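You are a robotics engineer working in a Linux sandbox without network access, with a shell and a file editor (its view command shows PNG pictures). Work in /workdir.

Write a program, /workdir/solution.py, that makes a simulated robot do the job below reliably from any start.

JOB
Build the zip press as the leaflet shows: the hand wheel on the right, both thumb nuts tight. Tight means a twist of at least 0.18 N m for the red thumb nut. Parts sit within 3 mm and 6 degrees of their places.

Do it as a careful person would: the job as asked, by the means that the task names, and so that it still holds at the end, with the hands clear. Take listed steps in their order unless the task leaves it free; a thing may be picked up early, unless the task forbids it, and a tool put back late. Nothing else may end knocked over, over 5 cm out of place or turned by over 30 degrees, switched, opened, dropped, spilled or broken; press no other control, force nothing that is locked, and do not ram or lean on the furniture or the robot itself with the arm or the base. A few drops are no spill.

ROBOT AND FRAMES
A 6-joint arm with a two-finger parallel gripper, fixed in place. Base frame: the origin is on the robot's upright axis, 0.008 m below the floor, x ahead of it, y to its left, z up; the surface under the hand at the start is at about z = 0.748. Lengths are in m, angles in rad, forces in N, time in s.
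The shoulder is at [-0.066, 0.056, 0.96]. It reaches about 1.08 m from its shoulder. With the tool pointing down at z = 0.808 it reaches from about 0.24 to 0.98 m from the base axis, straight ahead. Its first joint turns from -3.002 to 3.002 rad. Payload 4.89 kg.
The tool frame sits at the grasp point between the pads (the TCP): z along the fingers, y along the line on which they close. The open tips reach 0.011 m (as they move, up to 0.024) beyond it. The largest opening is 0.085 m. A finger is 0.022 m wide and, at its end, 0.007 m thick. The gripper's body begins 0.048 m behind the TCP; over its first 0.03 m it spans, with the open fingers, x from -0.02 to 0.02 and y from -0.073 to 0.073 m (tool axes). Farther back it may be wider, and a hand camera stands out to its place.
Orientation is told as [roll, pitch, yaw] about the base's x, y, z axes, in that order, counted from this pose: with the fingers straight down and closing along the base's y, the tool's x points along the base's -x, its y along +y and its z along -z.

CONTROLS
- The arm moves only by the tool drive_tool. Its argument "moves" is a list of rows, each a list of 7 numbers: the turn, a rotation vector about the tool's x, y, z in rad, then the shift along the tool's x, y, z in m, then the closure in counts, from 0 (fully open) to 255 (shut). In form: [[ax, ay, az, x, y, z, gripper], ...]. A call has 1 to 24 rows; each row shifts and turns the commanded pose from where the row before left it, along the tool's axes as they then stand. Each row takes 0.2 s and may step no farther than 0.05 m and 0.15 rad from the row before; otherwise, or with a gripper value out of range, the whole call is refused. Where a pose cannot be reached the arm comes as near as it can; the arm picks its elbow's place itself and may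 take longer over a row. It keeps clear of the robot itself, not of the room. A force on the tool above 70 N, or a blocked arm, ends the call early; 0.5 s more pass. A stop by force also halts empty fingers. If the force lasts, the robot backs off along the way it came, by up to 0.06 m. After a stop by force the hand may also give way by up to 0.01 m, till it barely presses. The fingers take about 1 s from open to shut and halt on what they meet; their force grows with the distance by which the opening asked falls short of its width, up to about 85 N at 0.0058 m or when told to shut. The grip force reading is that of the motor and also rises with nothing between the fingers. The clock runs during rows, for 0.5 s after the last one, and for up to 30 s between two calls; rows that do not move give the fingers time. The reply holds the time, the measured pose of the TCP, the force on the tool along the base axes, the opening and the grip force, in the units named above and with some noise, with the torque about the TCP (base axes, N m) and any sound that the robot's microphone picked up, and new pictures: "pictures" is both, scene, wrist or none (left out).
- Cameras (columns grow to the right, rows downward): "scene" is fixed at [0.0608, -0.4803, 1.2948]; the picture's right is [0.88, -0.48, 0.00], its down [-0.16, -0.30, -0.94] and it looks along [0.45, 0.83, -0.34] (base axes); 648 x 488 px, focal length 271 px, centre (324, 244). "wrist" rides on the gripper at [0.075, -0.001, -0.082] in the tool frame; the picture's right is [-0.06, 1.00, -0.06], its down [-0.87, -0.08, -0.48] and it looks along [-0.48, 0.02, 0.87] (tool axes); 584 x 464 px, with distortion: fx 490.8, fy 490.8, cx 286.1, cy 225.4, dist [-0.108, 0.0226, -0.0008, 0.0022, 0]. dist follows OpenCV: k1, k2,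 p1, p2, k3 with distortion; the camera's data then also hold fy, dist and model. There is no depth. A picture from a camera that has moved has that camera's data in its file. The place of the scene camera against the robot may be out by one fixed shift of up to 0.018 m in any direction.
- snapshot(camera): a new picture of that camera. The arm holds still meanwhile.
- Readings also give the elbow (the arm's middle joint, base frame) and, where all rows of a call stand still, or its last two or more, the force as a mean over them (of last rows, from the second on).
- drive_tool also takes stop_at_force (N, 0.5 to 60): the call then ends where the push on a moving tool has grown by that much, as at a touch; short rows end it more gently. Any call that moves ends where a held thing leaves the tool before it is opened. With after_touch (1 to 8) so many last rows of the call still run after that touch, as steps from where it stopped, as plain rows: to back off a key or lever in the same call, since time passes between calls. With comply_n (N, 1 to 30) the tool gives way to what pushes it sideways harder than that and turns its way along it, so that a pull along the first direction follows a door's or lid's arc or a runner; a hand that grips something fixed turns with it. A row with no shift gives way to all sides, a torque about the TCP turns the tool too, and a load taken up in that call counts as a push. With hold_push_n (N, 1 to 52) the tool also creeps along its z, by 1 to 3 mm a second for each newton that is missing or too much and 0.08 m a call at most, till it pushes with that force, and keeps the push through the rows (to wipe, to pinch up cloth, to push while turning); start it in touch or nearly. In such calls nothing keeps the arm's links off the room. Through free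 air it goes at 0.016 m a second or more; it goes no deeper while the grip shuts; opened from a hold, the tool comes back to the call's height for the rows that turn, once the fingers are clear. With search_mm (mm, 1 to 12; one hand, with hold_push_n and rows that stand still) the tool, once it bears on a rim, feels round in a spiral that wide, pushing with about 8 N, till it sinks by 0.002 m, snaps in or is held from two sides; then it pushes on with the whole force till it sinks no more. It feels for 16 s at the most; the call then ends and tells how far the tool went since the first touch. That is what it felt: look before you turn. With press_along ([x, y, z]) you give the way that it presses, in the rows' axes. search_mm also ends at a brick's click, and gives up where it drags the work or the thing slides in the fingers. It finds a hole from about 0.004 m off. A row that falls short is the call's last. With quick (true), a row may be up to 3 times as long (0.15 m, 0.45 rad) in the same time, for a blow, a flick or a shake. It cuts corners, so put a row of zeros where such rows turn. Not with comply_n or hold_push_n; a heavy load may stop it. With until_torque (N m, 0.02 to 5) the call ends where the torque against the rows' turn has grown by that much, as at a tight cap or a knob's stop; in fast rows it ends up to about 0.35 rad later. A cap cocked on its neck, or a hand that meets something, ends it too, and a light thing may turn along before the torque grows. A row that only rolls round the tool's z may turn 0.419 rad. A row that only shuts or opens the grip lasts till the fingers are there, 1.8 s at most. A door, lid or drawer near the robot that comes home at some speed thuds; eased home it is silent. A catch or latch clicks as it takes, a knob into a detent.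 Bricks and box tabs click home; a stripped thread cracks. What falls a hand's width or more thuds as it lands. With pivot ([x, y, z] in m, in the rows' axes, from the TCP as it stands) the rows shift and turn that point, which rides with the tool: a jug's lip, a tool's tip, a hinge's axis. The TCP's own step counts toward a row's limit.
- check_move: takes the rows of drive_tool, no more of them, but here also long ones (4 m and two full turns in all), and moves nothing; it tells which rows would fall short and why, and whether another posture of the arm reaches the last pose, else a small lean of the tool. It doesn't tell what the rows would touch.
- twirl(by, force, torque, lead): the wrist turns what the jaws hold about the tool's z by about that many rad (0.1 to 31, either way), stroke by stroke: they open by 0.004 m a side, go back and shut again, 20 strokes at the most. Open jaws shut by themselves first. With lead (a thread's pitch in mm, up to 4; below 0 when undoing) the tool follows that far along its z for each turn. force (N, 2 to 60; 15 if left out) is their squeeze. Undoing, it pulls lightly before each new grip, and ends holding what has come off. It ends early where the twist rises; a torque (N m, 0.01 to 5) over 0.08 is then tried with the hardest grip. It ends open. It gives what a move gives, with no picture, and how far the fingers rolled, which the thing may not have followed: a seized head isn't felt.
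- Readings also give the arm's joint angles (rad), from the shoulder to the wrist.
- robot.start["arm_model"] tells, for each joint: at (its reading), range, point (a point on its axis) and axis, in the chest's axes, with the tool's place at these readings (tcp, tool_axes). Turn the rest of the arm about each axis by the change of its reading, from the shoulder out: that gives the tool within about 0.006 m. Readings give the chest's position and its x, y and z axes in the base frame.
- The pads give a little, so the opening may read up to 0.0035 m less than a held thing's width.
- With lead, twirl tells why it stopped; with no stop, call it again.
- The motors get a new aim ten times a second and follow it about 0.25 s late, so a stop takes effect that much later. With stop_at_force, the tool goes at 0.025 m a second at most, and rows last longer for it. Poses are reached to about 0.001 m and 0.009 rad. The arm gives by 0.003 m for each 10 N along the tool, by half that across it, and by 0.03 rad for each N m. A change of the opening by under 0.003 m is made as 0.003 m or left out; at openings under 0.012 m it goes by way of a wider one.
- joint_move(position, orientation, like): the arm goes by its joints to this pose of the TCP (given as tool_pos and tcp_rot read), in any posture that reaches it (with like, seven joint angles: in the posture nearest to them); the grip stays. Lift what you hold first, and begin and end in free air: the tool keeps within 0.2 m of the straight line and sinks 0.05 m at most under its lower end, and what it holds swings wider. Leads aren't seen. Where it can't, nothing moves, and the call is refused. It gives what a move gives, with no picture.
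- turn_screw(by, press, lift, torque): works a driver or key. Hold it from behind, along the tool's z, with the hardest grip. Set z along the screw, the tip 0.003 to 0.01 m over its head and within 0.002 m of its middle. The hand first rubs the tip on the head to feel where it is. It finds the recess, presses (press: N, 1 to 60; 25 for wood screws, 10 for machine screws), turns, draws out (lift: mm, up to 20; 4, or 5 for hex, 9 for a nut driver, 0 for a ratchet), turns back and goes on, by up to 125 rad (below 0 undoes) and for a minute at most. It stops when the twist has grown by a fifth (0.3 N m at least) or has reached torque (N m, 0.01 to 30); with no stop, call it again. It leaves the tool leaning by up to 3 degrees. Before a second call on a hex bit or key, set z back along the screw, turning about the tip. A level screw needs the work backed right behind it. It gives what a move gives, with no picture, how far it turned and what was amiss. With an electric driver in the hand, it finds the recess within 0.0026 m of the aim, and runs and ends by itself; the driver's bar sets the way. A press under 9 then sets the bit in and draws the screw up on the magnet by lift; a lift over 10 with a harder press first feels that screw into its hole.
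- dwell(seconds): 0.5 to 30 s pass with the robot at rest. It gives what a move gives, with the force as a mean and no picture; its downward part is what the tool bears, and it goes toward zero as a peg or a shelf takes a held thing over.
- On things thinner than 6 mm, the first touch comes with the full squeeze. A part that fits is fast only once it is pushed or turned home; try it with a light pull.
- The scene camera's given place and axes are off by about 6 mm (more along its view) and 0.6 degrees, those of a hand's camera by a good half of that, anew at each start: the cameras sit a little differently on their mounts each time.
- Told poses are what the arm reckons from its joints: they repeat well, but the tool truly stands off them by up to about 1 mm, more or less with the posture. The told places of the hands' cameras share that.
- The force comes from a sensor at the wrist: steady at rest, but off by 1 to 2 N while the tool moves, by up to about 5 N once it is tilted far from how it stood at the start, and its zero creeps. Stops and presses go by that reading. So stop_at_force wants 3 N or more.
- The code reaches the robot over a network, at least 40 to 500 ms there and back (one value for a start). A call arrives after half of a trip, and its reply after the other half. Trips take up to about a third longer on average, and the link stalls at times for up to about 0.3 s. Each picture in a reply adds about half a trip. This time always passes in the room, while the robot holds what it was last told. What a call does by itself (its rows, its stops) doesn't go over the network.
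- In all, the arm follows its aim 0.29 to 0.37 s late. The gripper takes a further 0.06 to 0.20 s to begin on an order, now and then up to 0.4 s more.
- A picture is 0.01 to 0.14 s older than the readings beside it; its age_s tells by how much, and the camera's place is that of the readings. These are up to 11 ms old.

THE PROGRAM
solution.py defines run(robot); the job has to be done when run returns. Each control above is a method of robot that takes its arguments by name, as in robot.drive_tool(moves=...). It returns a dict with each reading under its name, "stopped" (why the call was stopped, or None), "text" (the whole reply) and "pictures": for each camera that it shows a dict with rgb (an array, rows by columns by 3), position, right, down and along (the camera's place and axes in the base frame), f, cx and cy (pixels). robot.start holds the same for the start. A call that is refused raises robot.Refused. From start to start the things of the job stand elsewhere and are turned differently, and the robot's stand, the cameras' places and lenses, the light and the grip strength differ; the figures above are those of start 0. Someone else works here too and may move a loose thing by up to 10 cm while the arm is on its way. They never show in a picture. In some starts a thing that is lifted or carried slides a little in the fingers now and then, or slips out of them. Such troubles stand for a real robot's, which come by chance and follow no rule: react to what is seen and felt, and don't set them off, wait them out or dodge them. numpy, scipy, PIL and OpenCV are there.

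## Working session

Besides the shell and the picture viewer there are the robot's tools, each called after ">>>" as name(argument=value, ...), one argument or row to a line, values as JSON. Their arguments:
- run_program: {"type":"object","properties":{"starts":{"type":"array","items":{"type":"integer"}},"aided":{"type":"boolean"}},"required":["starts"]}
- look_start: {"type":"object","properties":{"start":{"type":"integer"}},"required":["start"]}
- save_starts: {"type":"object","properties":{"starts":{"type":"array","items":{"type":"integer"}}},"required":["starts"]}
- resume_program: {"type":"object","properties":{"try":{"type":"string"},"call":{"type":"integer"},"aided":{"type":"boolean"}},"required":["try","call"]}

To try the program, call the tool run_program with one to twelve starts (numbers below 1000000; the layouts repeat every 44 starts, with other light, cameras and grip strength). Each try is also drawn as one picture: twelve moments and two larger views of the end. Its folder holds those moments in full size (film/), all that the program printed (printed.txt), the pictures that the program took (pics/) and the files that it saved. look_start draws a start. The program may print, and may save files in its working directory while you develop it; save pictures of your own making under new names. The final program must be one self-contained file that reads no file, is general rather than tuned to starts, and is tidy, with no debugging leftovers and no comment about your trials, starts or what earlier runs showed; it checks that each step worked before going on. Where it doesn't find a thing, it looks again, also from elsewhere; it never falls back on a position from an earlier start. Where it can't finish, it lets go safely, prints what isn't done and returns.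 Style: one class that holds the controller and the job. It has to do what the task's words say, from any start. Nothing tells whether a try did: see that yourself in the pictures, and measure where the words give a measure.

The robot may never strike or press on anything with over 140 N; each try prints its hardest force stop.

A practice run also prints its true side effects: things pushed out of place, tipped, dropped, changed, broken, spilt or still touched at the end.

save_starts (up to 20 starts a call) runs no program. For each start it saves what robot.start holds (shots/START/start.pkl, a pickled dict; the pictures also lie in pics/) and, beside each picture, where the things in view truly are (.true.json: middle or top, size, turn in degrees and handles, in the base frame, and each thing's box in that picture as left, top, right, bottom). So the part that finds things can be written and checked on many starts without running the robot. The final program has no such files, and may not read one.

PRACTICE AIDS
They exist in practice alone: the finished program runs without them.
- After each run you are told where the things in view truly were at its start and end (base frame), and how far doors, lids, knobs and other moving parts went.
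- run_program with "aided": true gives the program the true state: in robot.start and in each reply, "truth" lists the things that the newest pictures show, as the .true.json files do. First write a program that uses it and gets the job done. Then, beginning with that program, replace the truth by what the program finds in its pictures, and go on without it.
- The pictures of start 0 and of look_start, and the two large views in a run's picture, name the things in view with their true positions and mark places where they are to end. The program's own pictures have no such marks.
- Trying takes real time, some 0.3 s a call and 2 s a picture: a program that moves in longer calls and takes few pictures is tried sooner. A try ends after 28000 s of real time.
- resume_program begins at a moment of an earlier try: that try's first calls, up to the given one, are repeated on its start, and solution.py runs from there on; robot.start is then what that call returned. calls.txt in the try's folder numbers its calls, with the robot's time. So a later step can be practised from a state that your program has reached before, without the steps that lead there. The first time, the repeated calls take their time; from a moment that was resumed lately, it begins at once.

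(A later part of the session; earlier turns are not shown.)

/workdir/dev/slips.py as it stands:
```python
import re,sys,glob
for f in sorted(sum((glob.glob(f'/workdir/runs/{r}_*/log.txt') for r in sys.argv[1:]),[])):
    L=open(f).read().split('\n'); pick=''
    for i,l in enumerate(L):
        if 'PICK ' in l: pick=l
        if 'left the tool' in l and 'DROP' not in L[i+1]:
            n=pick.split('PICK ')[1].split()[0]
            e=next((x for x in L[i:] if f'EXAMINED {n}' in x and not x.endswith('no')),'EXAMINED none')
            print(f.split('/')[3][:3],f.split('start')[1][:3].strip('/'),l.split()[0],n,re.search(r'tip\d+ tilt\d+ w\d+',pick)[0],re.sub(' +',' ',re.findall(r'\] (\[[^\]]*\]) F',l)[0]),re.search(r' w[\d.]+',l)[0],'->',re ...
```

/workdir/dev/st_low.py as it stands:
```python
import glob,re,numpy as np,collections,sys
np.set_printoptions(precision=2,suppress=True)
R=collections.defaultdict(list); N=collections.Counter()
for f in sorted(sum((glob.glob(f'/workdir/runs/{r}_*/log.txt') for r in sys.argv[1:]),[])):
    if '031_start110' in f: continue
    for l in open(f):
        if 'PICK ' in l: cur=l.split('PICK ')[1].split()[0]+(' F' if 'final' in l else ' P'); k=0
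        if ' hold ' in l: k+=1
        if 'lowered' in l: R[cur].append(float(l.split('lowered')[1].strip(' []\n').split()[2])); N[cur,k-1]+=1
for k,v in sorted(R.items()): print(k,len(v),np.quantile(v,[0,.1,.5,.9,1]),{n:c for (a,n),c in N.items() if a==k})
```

>>> run_program(
  starts=[117,118,119,120,121,122,123,124,125,126,127,128],
)

```text
start 117: the program ran to its end; ended at 900 s after 226 calls; force stops 0; side effects: none; picture: runs/033_start117/film.png
truly, at the start (base frame, m): blue bearing block middle [0.605, 0.487, 0.747], turned -49.0 degrees; blue bearing block middle [0.685, 0.525, 0.747], turned -68.0 degrees; blue bearing block middle [0.605, 0.293, 0.747], turned -9.0 degrees; blue bearing block middle [0.545, 0.437, 0.747], turned -147.0 degrees; silver drive roller middle [0.936, 0.185, 0.762], turned -35.0 degrees; orange rubber roller middle [0.573, 0.668, 0.762], turned -40.0 degrees; yellow bridge plate middle [0.828, 0.408, 0.741], turned 65.0 degrees; white feed shelf middle [0.722, 0.078, 0.753], turned 144.0 degrees; red thumb nut middle [0.601, 0.542, 0.74], turned 0.0 degrees; red thumb nut middle [0.509, 0.368, 0.74], turned 14.0 degrees; tumbler middle [0.533, 0.146, 0.778], turned -175.0 degrees
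truly, at the end (base frame, m): blue bearing block middle [0.714, 0.343, 0.758], turned -47.0 degrees; blue bearing block middle [0.635, 0.429, 0.758], turned -47.0 degrees; blue bearing block middle [0.634, 0.429, 0.787], turned -47.0 degrees; silver drive roller middle [0.684, 0.376, 0.767], turned -47.0 degrees; yellow bridge plate middle [0.674, 0.386, 0.812], turned -47.0 degrees; white feed shelf middle [0.643, 0.357, 0.765], turned 133.0 degrees; red thumb nut middle [0.701, 0.332, 0.829], turned 98.0 degrees; red thumb nut middle [0.647, 0.441, 0.829], turned 121.0 degrees; tumbler middle [0.533, 0.146, 0.778], turned -175.0 degrees; wooden roller rest middle [0.572, 0.667, 0.748], turned -40.0 degrees; leaflet middle [0.959, 0.571, 0.869], turned -49.0 degrees; wooden roller rest middle [0.925, 0.193, 0.748], turned -35.0 degrees
The zip press is built.
[0] parks, cpu 111

start 118: the program ran to its end; ended at 836 s after 247 calls; force stops 0; side effects: none; picture: runs/033_start118/film.png
truly, at the start (base frame, m): blue bearing block middle [0.274, 0.755, 0.75], turned 6.0 degrees; blue bearing block middle [0.167, 0.676, 0.75], turned 102.0 degrees; blue bearing block middle [0.144, 0.535, 0.75], turned -58.0 degrees; blue bearing block middle [0.306, 0.458, 0.75], turned 8.0 degrees; silver drive roller middle [0.686, 0.203, 0.765], turned -61.0 degrees; orange rubber roller middle [0.244, 0.625, 0.765], turned -73.0 degrees; yellow bridge plate middle [0.572, 0.532, 0.745], turned 146.0 degrees; white feed shelf middle [0.462, 0.271, 0.756], turned -78.0 degrees; red thumb nut middle [0.544, 0.665, 0.743], turned -83.0 degrees
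truly, at the end (base frame, m): blue bearing block middle [0.523, 0.421, 0.761], turned -44.0 degrees; blue bearing block middle [0.441, 0.501, 0.761], turned -44.0 degrees; silver drive roller middle [0.492, 0.452, 0.77], turned -44.0 degrees; orange rubber roller middle [0.483, 0.461, 0.799], turned 136.0 degrees; yellow bridge plate middle [0.483, 0.461, 0.814], turned 136.0 degrees; white feed shelf middle [0.454, 0.431, 0.768], turned -44.0 degrees; red thumb nut middle [0.453, 0.513, 0.831], turned 23.0 degrees; red thumb nut middle [0.512, 0.409, 0.831], turned -59.0 degrees; wooden roller rest middle [0.244, 0.625, 0.752], turned -73.0 degrees; wooden roller rest middle [0.679, 0.214, 0.752], turned -61.0 degrees; leaflet middle [0.77, 0.672, 0.863], turned -48.0 degrees
The zip press is built.
[0] parks, cpu 106

start 119: the program ran to its end; ended at 1199 s after 335 calls; force stops 0; side effects: none; picture: runs/033_start119/film.png
truly, at the start (base frame, m): blue bearing block middle [0.48, 0.241, 0.758], turned -102.0 degrees; blue bearing block middle [0.275, 0.257, 0.758], turned -34.0 degrees; blue bearing block middle [0.541, 0.633, 0.758], turned 51.0 degrees; blue bearing block middle [0.355, 0.57, 0.758], turned -51.0 degrees; silver drive roller middle [0.64, 0.016, 0.773], turned -53.0 degrees; orange rubber roller middle [0.457, 0.43, 0.773], turned -79.0 degrees; yellow bridge plate middle [0.797, 0.156, 0.753], turned 161.0 degrees; white feed shelf middle [0.634, 0.399, 0.764], turned -40.0 degrees; red thumb nut middle [0.559, 0.592, 0.752], turned -145.0 degrees; red thumb nut middle [0.401, 0.564, 0.752], turned 156.0 degrees; wooden roller rest middle [0.456, 0.429, 0.76], turned -79.0 degrees; wooden roller rest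 middle [0.632, 0.025, 0.76], turned -53.0 degrees
truly, at the end (base frame, m): blue bearing block middle [0.567, 0.293, 0.769], turned -51.0 degrees; blue bearing block middle [0.637, 0.205, 0.769], turned -51.0 degrees; blue bearing block middle [0.567, 0.292, 0.797], turned 129.0 degrees; silver drive roller middle [0.61, 0.238, 0.777], turned -51.0 degrees; yellow bridge plate middle [0.602, 0.248, 0.82], turned 129.0 degrees; white feed shelf middle [0.57, 0.224, 0.775], turned -51.0 degrees; red thumb nut middle [0.58, 0.302, 0.837], turned -164.0 degrees; red thumb nut middle [0.624, 0.196, 0.837], turned 134.0 degrees; wooden roller rest middle [0.632, 0.025, 0.76], turned -53.0 degrees; wooden roller rest middle [0.456, 0.43, 0.76], turned -79.0 degrees; leaflet middle [0.817, 0.507, 0.882], turned -47.0 degrees
The zip press is built.
[0] parks, cpu 296

start 120: the program ran to its end; ended at 1157 s after 300 calls; force stops 0; side effects: none; picture: runs/033_start120/film.png
truly, at the start (base frame, m): blue bearing block middle [0.697, 0.488, 0.747], turned -119.0 degrees; blue bearing block middle [0.45, 0.625, 0.747], turned 64.0 degrees; blue bearing block middle [0.284, 0.784, 0.747], turned -4.0 degrees; blue bearing block middle [0.328, 0.514, 0.747], turned 70.0 degrees; silver drive roller middle [0.678, 0.19, 0.762], turned -25.0 degrees; orange rubber roller middle [0.36, 0.63, 0.762], turned -77.0 degrees; yellow bridge plate middle [0.502, 0.304, 0.742], turned -175.0 degrees; white feed shelf middle [0.809, 0.213, 0.753], turned 178.0 degrees; red thumb nut middle [0.439, 0.739, 0.74], turned -72.0 degrees; red thumb nut middle [0.51, 0.672, 0.74], turned 22.0 degrees; tumbler middle [0.291, 0.325, 0.778], turned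 -43.0 degrees; wooden roller rest middle [0.667, 0.197, 0.748], turned -25.0 degrees; wooden roller rest middle [0.361, 0.63, 0.748], turned -77.0 degrees
truly, at the end (base frame, m): blue bearing block middle [0.496, 0.486, 0.758], turned -49.0 degrees; blue bearing block middle [0.571, 0.4, 0.758], turned 131.0 degrees; blue bearing block middle [0.496, 0.485, 0.786], turned 131.0 degrees; silver drive roller middle [0.543, 0.432, 0.766], turned -49.0 degrees; yellow bridge plate middle [0.533, 0.442, 0.81], turned 131.0 degrees; white feed shelf middle [0.502, 0.415, 0.764], turned 132.0 degrees; red thumb nut middle [0.558, 0.389, 0.827], turned -43.0 degrees; red thumb nut middle [0.508, 0.496, 0.827], turned 20.0 degrees; tumbler middle [0.291, 0.325, 0.778], turned -43.0 degrees; wooden roller rest middle [0.361, 0.63, 0.748], turned -77.0 degrees; wooden roller rest middle [0.667, 0.196, 0.748], turned -25.0 degrees; leaflet middle [0.763, 0.696, 0.87], turned -50.0 degrees
The zip press is built.
[0] parks, cpu 132

start 121: the program ran to its end; ended at 895 s after 231 calls; force stops 0; side effects: none; picture: runs/033_start121/film.png
truly, at the start (base frame, m): blue bearing block middle [0.483, 0.177, 0.765], turned 139.0 degrees; blue bearing block middle [0.713, 0.471, 0.765], turned 147.0 degrees; blue bearing block middle [0.371, 0.326, 0.765], turned 143.0 degrees; blue bearing block middle [0.345, 0.534, 0.765], turned 11.0 degrees; silver drive roller middle [0.819, 0.16, 0.78], turned -51.0 degrees; orange rubber roller middle [0.46, 0.601, 0.78], turned -29.0 degrees; yellow bridge plate middle [0.733, 0.321, 0.759], turned -60.0 degrees; white feed shelf middle [0.634, 0.447, 0.771], turned -63.0 degrees; red thumb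 nut middle [0.629, 0.561, 0.758], turned 114.0 degrees; red thumb nut middle [0.563, 0.566, 0.758], turned -70.0 degrees
truly, at the end (base frame, m): blue bearing block middle [0.629, 0.319, 0.776], turned 130.0 degrees; blue bearing block middle [0.553, 0.408, 0.776], turned 130.0 degrees; blue bearing block middle [0.553, 0.408, 0.805], turned 130.0 degrees; silver drive roller middle [0.6, 0.353, 0.785], turned -49.0 degrees; yellow bridge plate middle [0.591, 0.364, 0.83], turned -50.0 degrees; white feed shelf middle [0.558, 0.336, 0.782], turned -50.0 degrees; red thumb nut middle [0.566, 0.419, 0.847], turned 108.0 degrees; red thumb nut middle [0.616, 0.308, 0.847], turned -91.0 degrees; wooden roller rest middle [0.46, 0.602, 0.766], turned -29.0 degrees; wooden roller rest middle [0.81, 0.17, 0.766], turned -51.0 degrees; leaflet middle [0.807, 0.588, 0.875], turned -52.0 degrees
The zip press is built.
[0] parks, cpu 110

start 122: the program ran to its end; ended at 958 s after 278 calls; force stops 0; side effects: none; picture: runs/033_start122/film.png
truly, at the start (base frame, m): blue bearing block middle [0.58, 0.624, 0.748], turned -107.0 degrees; blue bearing block middle [0.612, 0.574, 0.748], turned 140.0 degrees; blue bearing block middle [0.445, 0.761, 0.748], turned 20.0 degrees; blue bearing block middle [0.391, 0.45, 0.748], turned -24.0 degrees; silver drive roller middle [0.566, 0.315, 0.763], turned -71.0 degrees; orange rubber roller middle [0.351, 0.725, 0.763], turned -57.0 degrees; yellow bridge plate middle [0.692, 0.494, 0.743], turned 11.0 degrees; white feed shelf middle [0.653, 0.674, 0.754], turned 160.0 degrees; red thumb nut middle [0.458, 0.901, 0.742], turned 112.0 degrees; red thumb nut middle [0.437, 0.951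, 0.742], turned -126.0 degrees; wooden roller rest middle [0.351, 0.725, 0.75], turned -57.0 degrees
truly, at the end (base frame, m): blue bearing block middle [0.589, 0.526, 0.759], turned -41.0 degrees; blue bearing block middle [0.506, 0.6, 0.759], turned 138.0 degrees; blue bearing block middle [0.589, 0.526, 0.787], turned -41.0 degrees; silver drive roller middle [0.557, 0.555, 0.767], turned -42.0 degrees; orange rubber roller middle [0.548, 0.563, 0.795], turned 139.0 degrees; yellow bridge plate middle [0.548, 0.563, 0.81], turned -41.0 degrees; white feed shelf middle [0.521, 0.532, 0.765], turned 138.0 degrees; red thumb nut middle [0.516, 0.612, 0.827], turned -114.0 degrees; red thumb nut middle [0.578, 0.514, 0.827], turned 7.0 degrees; wooden roller rest middle [0.561, 0.327, 0.75], turned -71.0 degrees; wooden roller rest middle [0.351, 0.725, 0.75], turned -57.0 degrees; leaflet middle [0.709, 0.832, 0.859], turned -42.0 degrees; tumbler middle [0.722, 0.224, 0.78], turned 72.0 degrees
The zip press is built.
[3] parks, cpu 147

start 123: the program ran to its end; ended at 871 s after 271 calls; force stops 0; side effects: none; picture: runs/033_start123/film.png
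truly, at the start (base frame, m): blue bearing block middle [0.564, 0.61, 0.748], turned 93.0 degrees; blue bearing block middle [0.427, 0.889, 0.748], turned 29.0 degrees; blue bearing block middle [0.367, 0.44, 0.748], turned 120.0 degrees; blue bearing block middle [0.512, 0.698, 0.748], turned -163.0 degrees; silver drive roller middle [0.77, 0.3, 0.763], turned -39.0 degrees; orange rubber roller middle [0.446, 0.655, 0.763], turned -34.0 degrees; yellow bridge plate middle [0.802, 0.422, 0.743], turned -10.0 degrees; white feed shelf middle [0.508, 0.39, 0.754], turned -15.0 degrees; red thumb nut middle [0.511, 0.574, 0.741], turned -160.0 degrees; red thumb nut middle [0.401, 0.755, 0.741], turned -123.0 degrees; tumbler middle [0.609, 0.228, 0.78], turned 37.0 degrees
truly, at the end (base frame, m): blue bearing block middle [0.537, 0.542, 0.759], turned 141.0 degrees; blue bearing block middle [0.538, 0.542, 0.788], turned -39.0 degrees; blue bearing block middle [0.626, 0.471, 0.759], turned 141.0 degrees; blue bearing block middle [0.626, 0.471, 0.788], turned -39.0 degrees; silver drive roller middle [0.593, 0.498, 0.768], turned -39.0 degrees; yellow bridge plate middle [0.582, 0.507, 0.812], turned -38.0 degrees; white feed shelf middle [0.556, 0.474, 0.766], turned -38.0 degrees; red thumb nut middle [0.548, 0.555, 0.828], turned -85.0 degrees; red thumb nut middle [0.616, 0.458, 0.828], turned 180.0 degrees; wooden roller rest middle [0.446, 0.655, 0.75], turned -34.0 degrees; tumbler middle [0.609, 0.228, 0.78], turned 37.0 degrees; leaflet middle [0.804, 0.67, 0.871], turned -40.0 degrees; wooden roller rest middle [0.76, 0.309, 0.75], turned -39.0 degrees
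The zip press is built.
[1] parks, cpu 138

start 124: the program ran to its end; ended at 871 s after 248 calls; force stops 0; side effects: none; picture: runs/033_start124/film.png
truly, at the start (base frame, m): blue bearing block middle [0.283, 0.59, 0.757], turned -60.0 degrees; blue bearing block middle [0.449, 0.797, 0.757], turned -121.0 degrees; blue bearing block middle [0.375, 0.642, 0.757], turned -139.0 degrees; blue bearing block middle [0.608, 0.633, 0.757], turned -110.0 degrees; silver drive roller middle [0.695, 0.256, 0.772], turned -13.0 degrees; orange rubber roller middle [0.562, 0.741, 0.772], turned -49.0 degrees; yellow bridge plate middle [0.735, 0.555, 0.752], turned -120.0 degrees; white feed shelf middle [0.82, 0.379, 0.763], turned -19.0 degrees; red thumb nut middle [0.694, 0.735, 0.75], turned 126.0 degrees; red thumb nut middle [0.457, 0.845, 0.75], turned -168.0 degrees; tumbler middle [0.489, 0.287, 0.788], turned 36.0 degrees; wooden roller rest middle [0.682, 0.258, 0.758], turned -13.0 degrees
truly, at the end (base frame, m): blue bearing block middle [0.65, 0.487, 0.796], turned -47.0 degrees; blue bearing block middle [0.572, 0.57, 0.796], turned -47.0 degrees; blue bearing block middle [0.65, 0.487, 0.768], turned 133.0 degrees; blue bearing block middle [0.572, 0.57, 0.768], turned -47.0 degrees; silver drive roller middle [0.62, 0.519, 0.776], turned -47.0 degrees; orange rubber roller middle [0.611, 0.529, 0.805], turned 133.0 degrees; yellow bridge plate middle [0.611, 0.529, 0.82], turned 133.0 degrees; white feed shelf middle [0.581, 0.499, 0.774], turned -47.0 degrees; red thumb nut middle [0.638, 0.475, 0.837], turned -115.0 degrees; red thumb nut middle [0.584, 0.581, 0.837], turned 31.0 degrees; tumbler middle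 [0.489, 0.287, 0.788], turned 36.0 degrees; wooden roller rest middle [0.563, 0.742, 0.758], turned -49.0 degrees; wooden roller rest middle [0.682, 0.258, 0.758], turned -13.0 degrees
The zip press is built.
[1] parks, cpu 132

start 125: the program ran to its end; ended at 800 s after 228 calls; force stops 0; side effects: none; picture: runs/033_start125/film.png
truly, at the start (base frame, m): blue bearing block middle [0.519, 0.568, 0.755], turned -164.0 degrees; blue bearing block middle [0.552, 0.5, 0.755], turned 151.0 degrees; blue bearing block middle [0.309, 0.381, 0.755], turned -161.0 degrees; blue bearing block middle [0.411, 0.679, 0.755], turned -24.0 degrees; silver drive roller middle [0.642, 0.172, 0.77], turned -18.0 degrees; orange rubber roller middle [0.342, 0.579, 0.77], turned -34.0 degrees; yellow bridge plate middle [0.737, 0.274, 0.75], turned -35.0 degrees; white feed shelf middle [0.596, 0.436, 0.761], turned 137.0 degrees; red thumb nut middle [0.343, 0.684, 0.748], turned 7.0 degrees; red thumb nut middle [0.444, 0.739, 0.748], turned 75.0 degrees; wooden roller rest middle [0.628, 0.176, 0.757], turned -18.0 degrees; tumbler middle [0.435, 0.185, 0.787], turned -66.0 degrees
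truly, at the end (base frame, m): blue bearing block middle [0.523, 0.379, 0.767], turned 132.0 degrees; blue bearing block middle [0.446, 0.464, 0.767], turned 132.0 degrees; silver drive roller middle [0.494, 0.412, 0.775], turned -48.0 degrees; yellow bridge plate middle [0.484, 0.422, 0.82], turned -48.0 degrees; white feed shelf middle [0.453, 0.393, 0.773], turned 132.0 degrees; red thumb nut middle [0.458, 0.475, 0.837], turned -17.0 degrees; red thumb nut middle [0.511, 0.367, 0.837], turned 35.0 degrees; tumbler middle [0.435, 0.185, 0.787], turned -66.0 degrees; wooden roller rest middle [0.341, 0.578, 0.757], turned -34.0 degrees; wooden roller rest middle [0.628, 0.176, 0.757], turned -18.0 degrees; leaflet middle [0.719, 0.673, 0.864], turned -50.0 degrees
The zip press is built.
[0] parks, cpu 125

start 126: the program ran to its end; ended at 949 s after 255 calls; force stops 0; side effects: none; picture: runs/033_start126/film.png
truly, at the start (base frame, m): blue bearing block middle [0.559, 0.545, 0.763], turned 180.0 degrees; blue bearing block middle [0.661, 0.633, 0.763], turned 146.0 degrees; blue bearing block middle [0.485, 0.723, 0.763], turned -152.0 degrees; blue bearing block middle [0.538, 0.676, 0.763], turned -144.0 degrees; silver drive roller middle [0.783, 0.209, 0.778], turned -57.0 degrees; orange rubber roller middle [0.418, 0.655, 0.778], turned -71.0 degrees; yellow bridge plate middle [0.61, 0.267, 0.757], turned -138.0 degrees; white feed shelf middle [0.853, 0.364, 0.769], turned -132.0 degrees; red thumb nut middle [0.704, 0.547, 0.756], turned 124.0 degrees; red thumb nut middle [0.647, 0.548, 0.756], turned 20.0 degrees; tumbler middle [0.277, 0.513, 0.794], turned -130.0 degrees; wooden roller rest middle [0.419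, 0.655, 0.764], turned -71.0 degrees
truly, at the end (base frame, m): blue bearing block middle [0.589, 0.499, 0.774], turned 133.0 degrees; blue bearing block middle [0.67, 0.411, 0.774], turned 133.0 degrees; blue bearing block middle [0.67, 0.412, 0.804], turned 133.0 degrees; blue bearing block middle [0.589, 0.499, 0.804], turned 133.0 degrees; silver drive roller middle [0.639, 0.445, 0.783], turned -47.0 degrees; yellow bridge plate middle [0.63, 0.455, 0.829], turned 132.0 degrees; white feed shelf middle [0.597, 0.426, 0.781], turned -47.0 degrees; red thumb nut middle [0.657, 0.399, 0.846], turned -19.0 degrees; red thumb nut middle [0.602, 0.51, 0.846], turned -97.0 degrees; wooden roller rest middle [0.775, 0.22, 0.764], turned -57.0 degrees; wooden roller rest middle [0.418, 0.653, 0.764], turned -72.0 degrees; leaflet middle [0.879, 0.685, 0.885], turned -46.0 degrees; tumbler middle [0.277, 0.513, 0.794], turned -130.0 degrees
The zip press is built.
[0] parks, cpu 137

start 127: the program ran to its end; ended at 785 s after 245 calls; force stops 0; side effects: none; picture: runs/033_start127/film.png
truly, at the start (base frame, m): blue bearing block middle [0.575, 0.325, 0.761], turned 148.0 degrees; blue bearing block middle [0.524, 0.595, 0.761], turned 26.0 degrees; blue bearing block middle [0.451, 0.333, 0.761], turned 124.0 degrees; blue bearing block middle [0.342, 0.299, 0.761], turned -47.0 degrees; silver drive roller middle [0.667, 0.251, 0.775], turned -52.0 degrees; orange rubber roller middle [0.426, 0.718, 0.775], turned -44.0 degrees; yellow bridge plate middle [0.627, 0.573, 0.756], turned -121.0 degrees; white feed shelf middle [0.712, 0.468, 0.767], turned 131.0 degrees; red thumb nut middle [0.408, 0.596, 0.754], turned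 84.0 degrees; red thumb nut middle [0.587, 0.863, 0.754], turned 58.0 degrees; wooden roller rest middle [0.658, 0.261, 0.762], turned -52.0 degrees
truly, at the end (base frame, m): blue bearing block middle [0.594, 0.442, 0.772], turned 140.0 degrees; blue bearing block middle [0.508, 0.515, 0.772], turned -40.0 degrees; blue bearing block middle [0.509, 0.515, 0.8], turned 139.0 degrees; silver drive roller middle [0.562, 0.47, 0.78], turned -40.0 degrees; yellow bridge plate middle [0.551, 0.478, 0.823], turned 140.0 degrees; white feed shelf middle [0.525, 0.447, 0.778], turned 139.0 degrees; red thumb nut middle [0.519, 0.527, 0.84], turned 79.0 degrees; red thumb nut middle [0.583, 0.43, 0.84], turned 80.0 degrees; tumbler middle [0.3, 0.492, 0.793], turned -6.0 degrees; wooden roller rest middle [0.658, 0.261, 0.762], turned -52.0 degrees; wooden roller rest middle [0.426, 0.719, 0.762], turned -44.0 degrees; leaflet middle [0.785, 0.703, 0.871], turned -41.0 degrees
The zip press is built.
[1] parks, cpu 122

start 128: the program ran to its end; ended at 895 s after 270 calls; force stops 0; side effects: none; picture: runs/033_start128/film.png
truly, at the start (base frame, m): blue bearing block middle [0.597, 0.736, 0.761], turned 11.0 degrees; blue bearing block middle [0.525, 0.735, 0.761], turned 25.0 degrees; blue bearing block middle [0.45, 0.404, 0.761], turned -6.0 degrees; blue bearing block middle [0.574, 0.535, 0.761], turned 169.0 degrees; silver drive roller middle [0.787, 0.132, 0.776], turned -73.0 degrees; orange rubber roller middle [0.595, 0.642, 0.776], turned -45.0 degrees; yellow bridge plate middle [0.813, 0.269, 0.756], turned -40.0 degrees; white feed shelf middle [0.835, 0.366, 0.767], turned 103.0 degrees; red thumb nut middle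 [0.84, 0.524, 0.754], turned -113.0 degrees; red thumb nut middle [0.731, 0.737, 0.754], turned 142.0 degrees; tumbler middle [0.619, 0.148, 0.793], turned -73.0 degrees; wooden roller rest middle [0.782, 0.145, 0.763], turned -73.0 degrees
truly, at the end (base frame, m): blue bearing block middle [0.664, 0.472, 0.801], turned -52.0 degrees; blue bearing block middle [0.734, 0.382, 0.801], turned -52.0 degrees; blue bearing block middle [0.734, 0.382, 0.772], turned -52.0 degrees; blue bearing block middle [0.663, 0.473, 0.772], turned 128.0 degrees; silver drive roller middle [0.708, 0.417, 0.781], turned -52.0 degrees; yellow bridge plate middle [0.699, 0.428, 0.825], turned -52.0 degrees; white feed shelf middle [0.666, 0.402, 0.779], turned 128.0 degrees; red thumb nut middle [0.676, 0.483, 0.842], turned 165.0 degrees; red thumb nut middle [0.721, 0.372, 0.842], turned -71.0 degrees; tumbler middle [0.619, 0.148, 0.793], turned -73.0 degrees; wooden roller rest middle [0.595, 0.642, 0.763], turned -45.0 degrees; wooden roller rest middle [0.782, 0.145, 0.763], turned -73.0 degrees; leaflet middle [0.965, 0.647, 0.87], turned -54.0 degrees
The zip press is built.
[1] parks, cpu 123
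```

```bash
cd /workdir && ls && ls old && cat dev/build.sh && cp -r src old/src_v10 && python3 dev/slips.py 033; python3 dev/st_low.py 033
```

```text
__pycache__
dev
old
pics
runs
shots
solution.py
src
start0
src_v1
src_v2
src_v3
src_v5
src_v6
src_v8
#!/bin/sh
# dev/build.sh [final]
cd /workdir
if [ "$1" = final ]; then cat src/*.py > solution.py; else cat src/*.py dev/tail.py $@ > solution.py; fi
python3 -m py_compile solution.py && wc -l solution.py
033 123 [65 block tip0 tilt0 w20 [ 37.1 14.5 150.9]  w14.9 ->   [43.8 88.7 9.8] yaw-92 tip90
033 126 [135 orange tip0 tilt0 w29 [-240.3 -5. 83.8]  w24.5 ->   [-283.7 -18.2 29.4] yaw134 tip10
block F 51 [-1.2 -0.9 -0.2  0.2  0.7] {1: 46, 2: 4, 4: 1}
block P 1 [0.2 0.2 0.2 0.2 0.2] {1: 1}
bridge F 12 [-0.8 -0.7 -0.4 -0.2 -0.1] {1: 12}
bridge P 1 [-0.4 -0.4 -0.4 -0.4 -0.4] {1: 1}
nut F 24 [3.9  4.6  5.3  6.67 6.7 ] {1: 22, 2: 2}
nut P 5 [-0.8  -0.72 -0.6   0.18  0.3 ] {1: 5}
orange F 12 [-0.8  -0.77 -0.1   0.09  0.2 ] {1: 12}
shelf F 12 [-0.3  -0.19  0.1   1.41  1.5 ] {1: 12}
silver F 12 [-0.5  -0.3  -0.1   0.19  0.2 ] {1: 12}
```

```bash
cd /workdir && wc -l src/*.py && cat src/a_geom.py src/f_kinds.py
```

```text
  186 src/a_geom.py
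  126 src/b_shapes.py
  174 src/c_vision.py
  118 src/d_detect.py
   46 src/e_arm.py
   62 src/f_kinds.py
  492 src/g_control.py
  395 src/h_job.py
 1599 total
"""Builds the zip press: two blocks, the drive roller, two blocks, the rubber roller, the bridge, two nuts, the shelf.

The wrist camera is calibrated on the press frame, and every thing is found by fitting its edges to pictures. Each
grasp and path is checked against what was found. A part that can't go straight to its place, because it lies out of
easy reach, on its side or in the way, is first put down on a free spot.
"""
from contextlib import contextmanager
from functools import lru_cache
from itertools import islice, product
from types import SimpleNamespace as Record

import cv2
import numpy as np
from scipy.spatial import ConvexHull
from scipy.spatial.transform import Rotation

MM = 0.001
DEG = np.pi / 180
X, Y, Z = np.eye(3)
SIDES = (-1, 1)
DOWN = np.diag([-1.0, 1.0, -1.0])

FULL_OPENING = 0.085
SQUEEZE = 0.005                                # how far under a part's width the jaws are asked to go
LEAST_BITE = 22 * MM ** 2                      # the area on which each pad has to bear
STEEPEST_TILT = 58 * DEG                       # of the hand, from straight down
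LINK_RADIUS = 0.07                             # of the forearm and the wrist
APPROACH = 0.055                               # the last, straight stretch to a part
LIFT = 0.008                                   # a load's height over the table where nothing is in its way
SAFE_HEIGHT = 0.12                             # clears every loose thing on the table
FREE_PACE, CARRYING_PACE = 0.045, 0.025        # metres a row
TABLE_GUESS = 0.745                            # serves only till the table's height is measured
WORK_X, WORK_Y = (-0.62, 0.62), (-0.38, 0.44)  # the work area, in the press frame's axes
FAINT, LIKELY, CERTAIN = 0.3, 0.46, 0.66       # how well a thing's edges have to agree with the pictures
ANY_WAY = (0.01, 0.01, 0.01, 0.3, 0.3, 0.3)    # lets a fit shift and turn a shape freely
PITCH = 1 * MM                                 # of the studs' thread
TIGHTENING_TORQUE = 0.3                        # N m at the wrist, well over the 0.18 that count as tight


# ---------------------------------------------------------------- poses (4 x 4 matrices)

def rot(vector):
    return cv2.Rodrigues(np.asarray(vector, float))[0]


def rotvec(matrix):
    return Rotation.from_matrix(matrix).as_rotvec()


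def pose(place=(0, 0, 0), axes=np.eye(3)):
    out = np.eye(4)
    out[:3, :3], out[:3, 3] = axes, place
    return out


def turned(vector):
    return pose(axes=rot(vector))


def nudge(step):
    """The pose for a shift and a rotation vector."""
    return pose(step[:3], rot(step[3:6]))


def inv(frame):
    return pose(-frame[:3, :3].T @ frame[:3, 3], frame[:3, :3].T)


def apply(frame, points):
    return np.asarray(points, float) @ frame[:3, :3].T + frame[:3, 3]


def norm(vectors):
    return np.linalg.norm(vectors, axis=-1)


def unit(vectors):
    return vectors / np.maximum(norm(vectors), 1e-12)[..., None]


def heading(vector):
    return np.arctan2(vector[1], vector[0])


def flat(angle):
    return np.array([np.cos(angle), np.sin(angle), 0.0])


def gap(a, b):
    """Distance and angle between two poses."""
    return norm(a[:3, 3] - b[:3, 3]), norm(rotvec(a[:3, :3].T @ b[:3, :3]))


def steps(a, b, pace):
    """Poses on the straight way from a to b, at most a pace and 0.145 rad apart; the last one is b."""
    turn, shift = rotvec(a[:3, :3].T @ b[:3, :3]), b[:3, 3] - a[:3, 3]
    count = max(1, int(np.ceil(max(norm(shift) / pace, norm(turn) / 0.145))))
    return [pose(shift * k / count) @ a @ turned(turn * k / count) for k in range(1, count + 1)]


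def angle_between(a, b):
    return np.arccos(np.clip(unit(a) @ unit(b), -1, 1))


# ---------------------------------------------------------------- shapes: unions of convex solids, in mm

def box(xs, ys, zs):
    return np.array([[x, y, z] for x in xs for y in ys for z in zs], float)


def lathe(profile, at=(0, 0), sides=32):
    """A solid of revolution about an upright axis, from (radius, height) pairs."""
    angles = (np.arange(sides) + 0.5) * 2 * np.pi / sides
    return np.array([[at[0] + r * np.cos(a), at[1] + r * np.sin(a), h] for r, h in profile for a in angles])


def spindle(profile, sides=32):
    """A solid of revolution about x."""
    return lathe(profile, sides=sides)[:, [2, 0, 1]]


def make_body(solids):
    """Convex solids (given in mm) with their face planes, in m."""
    solids = [np.asarray(solid, float) * MM for solid in solids]
    return Record(solids=solids, planes=[np.unique(ConvexHull(s).equations.round(7), axis=0) for s in solids])


def distance(body, points):
    """How far points lie outside a body at the least; below 0 inside."""
    return np.min([(points @ p[:, :3].T + p[:, 3]).max(-1) for p in body.planes], axis=0)


def make_shape(solids, step):
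    """A body with points, step mm apart, along the edges that show on its outside."""
    body, rows = make_body(solids), []
    for solid in body.solids:
        hull = ConvexHull(solid)
        for face, neighbours in enumerate(hull.neighbors):
            for corner, other in enumerate(neighbours):
                n1, n2 = hull.equations[face, :3], hull.equations[other, :3]
                if other > face and n1 @ n2 < 0.9999:
                    a, b = solid[np.delete(hull.simplices[face], corner)]
                    count = max(1, round(norm(b - a) / (step * MM)))
                    rows += [(a + (b - a) * (k + 0.5) / count, b - a, n1, n2) for k in range(count)]
    points, along, n1, n2 = np.array(rows).transpose(1, 0, 2)
    cosine = (n1 * n2).sum(1, keepdims=True)
    first, second, outer = (distance(body, points + 0.05 * MM * way) < 0 for way in
                            (n1 - unit(n2 - cosine * n1), n2 - unit(n1 - cosine * n2), n1 + n2))
    keep = (~first & ~second & ~outer) | (outer & (first != second))
    return Record(**vars(body), points=points[keep], along=unit(along[keep]), n1=n1[keep], n2=n2[keep],
                  sharp=cosine[keep, 0] < 0.9)


def scaled(shape, scale):
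    return Record(**{**vars(shape), 'points': shape.points * scale, 'solids': [s * scale for s in shape.solids],
                     'planes': [p * [1, 1, 1, scale] for p in shape.planes]})


def centre(shape, place):
    return apply(place, (shape.points.min(0) + shape.points.max(0)) / 2)


def lowest(shape, place):
    return (shape.points @ place[2, :3]).min() + place[2, 3]


def standing(shape, up):
    """The pose in which a shape stands at height 0 with a direction of its own pointing up."""
    axis = np.cross(up, Z)
    turn = turned(unit(axis if norm(axis) else X) * angle_between(np.array(up), Z))
    return pose(-Z * lowest(shape, turn)) @ turn


def overhang(shape, place, proper):
    """How far a shape stands out of the space that it would fill in its proper pose."""
    return distance(shape, apply(inv(proper) @ place, shape.points)).max()


def room_between(a, a_place, b, b_place, enough):
    """The clearance between two shapes, or enough if it is more."""
    for shape, other, relative in ((a, b, inv(b_place) @ a_place), (b, a, inv(a_place) @ b_place)):
        points, corners = apply(relative, shape.points), np.vstack(other.solids)
        points = points[np.all((points > corners.min(0) - enough) & (points < corners.max(0) + enough), axis=1)]
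        if len(points):
            enough = min(enough, distance(other, points).min())
    return enough


# ---------------------------------------------------------------- the things of the job

def make_kind(label, solids, step, colour, tinted=slice(None), turns=2, span=2 * np.pi, ups=(Z,), pinches=(),
              tilt=0, lean=5):
    """What is known of a kind of thing.

    colour is that of its tinted solids. It looks the same so many turns round its z, and may be found turned within
    span. ups are its own directions that can point up as it lies; it is righted by turning it to earlier ones. The
    hand may be tilted by tilt degrees as it fits the thing, and may lean sideways by lean degrees as it takes it.
    """
    return Record(label=label, solids=solids, step=step, colour=colour, tinted=tinted, turns=turns, span=span,
                  ups=ups, pinches=pinches, tilt=tilt * DEG, lean=lean)


def make_pinch(middle, axis, width, depths, cost=0.0):
    """A way to hold a thing: the jaws close along an axis on a width, their tips a depth beyond its middle (mm)."""
    return Record(middle=np.array(middle) * MM, axis=axis, width=width * MM, depths=np.array(depths) * MM, cost=cost)


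def slanted(degrees):
    """A thing's y axis, turned about its x."""
    return rot(X * degrees * DEG) @ Y


ANY_HUE = (0, 360)
STRONG_COLOUR = (ANY_HUE, (0.3, 1), (0.15, 9))
ROLLER_PINCHES = ([make_pinch((x, 0, 0), Y, 29.4, (9,), abs(x - 4) / 40) for x in (4, 25, -20)]
                  + [make_pinch((4, 0, 0), slanted(angle), 29.4, (7, 4), 3) for angle in (-18, -10, 10, 18)])
SHELF_PINCHES = ([make_pinch((RAIL_X * side, -10, SHELF_TOP), X, 3.7, (3.7,)) for side in SIDES]
                 + [make_pinch((x, 0, 36), Y, 50, (9, 2), 1 + x / 40) for x in (0, 28)]
                 + [make_pinch((0, 0, 36), slanted(angle), slanted(angle) @ (0, 50, 2.4), (4 + 0.4 * angle,), 2)
                    for angle in (10, 18, 26)]
                 + [make_pinch((0, y, 11.5), X, 72, (6, -2), 2) for y in (0, 15)]
                 + [make_pinch((0, 19.5, 11.8), X, 72, (0,), 2), make_pinch((28, 0, 12), Y, 39, (6, 0), 2),
                    make_pinch((28, 0, 18.5), Z, 37.1, (-4,), 2)])
KINDS = {
    'frame': make_kind('press frame', frame_solids(), 3, ((100, 200), (0.2, 1), (0.1, 9)), turns=1),
    'leaflet': make_kind('leaflet', leaflet_solids(), 10, (ANY_HUE, (0, 1), (0, 9)), turns=1, span=60 * DEG),
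    'tumbler': make_kind('tumbler', tumbler_solids(), 4, (ANY_HUE, (0, 0.3), (0, 9)), turns=24),
    'rest': make_kind('roller rest', rest_solids(), 4, STRONG_COLOUR),
    'block': make_kind('bearing block', block_solids(), 1.5, ((195, 250), (0.3, 1), (0.1, 9)),
                       ups=(Z, X, Y, -Z), tilt=22,
                       pinches=[make_pinch((0, 0, 15), X, 20.8, (0, -2.5, -5)),
                                make_pinch((0, 0, 15), Y, 29, (3, -1), 0.5),
                                make_pinch((0, 0, 15), Z, 30, (3, -1), 1)]),
    'silver': make_kind('drive roller', roller_solids(True), 2.5, (ANY_HUE, (0, 0.45), (0, 0.62)), slice(2, 3),
                        turns=1, ups=((7.3, 0, 137),), tilt=32, pinches=ROLLER_PINCHES),
    'orange': make_kind('rubber roller', roller_solids(False), 2.5, ((-5, 35), (0.42, 1), (0.35, 9)), slice(1),
                        tilt=32, pinches=ROLLER_PINCHES),
    'bridge': make_kind('bridge plate', bridge_solids(), 2.5, ((30, 65), (0.45, 1), (0.4, 9)), slice(1),
                        ups=(Z, X, -Z, (0, 11.5, 16)), tilt=32,
                        pinches=[make_pinch((x, 0, 15.5), Y, 50, (9, 2, -5.5), x / 40) for x in (0, 18, 34, 55)]),
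    'nut': make_kind('thumb nut', nut_solids(), 1.5, ((-25, 22), (0.42, 1), (0.2, 9)), slice(1), turns=24,
                     ups=(Z, (6, 0, 5.5), X, -Z), tilt=3,
                     pinches=[make_pinch((0, 0, 11), Y, 26, (7, 3, 0)), make_pinch((0, 0, 1), Y, 26, (5, 3.5), 3)]),
    'shelf': make_kind('feed shelf', shelf_solids(), 2.5, (ANY_HUE, (0, 0.27), (0.45, 9)), slice(1),
                       ups=(Z, (34, 0, 9), (0, 34, 5), -Z), tilt=8, lean=0, pinches=SHELF_PINCHES),
}
ROLLERS = ('silver', 'orange')
PARTS = ('bridge', 'orange', 'silver', 'shelf', 'block', 'block', 'block', 'block', 'nut', 'nut')
```

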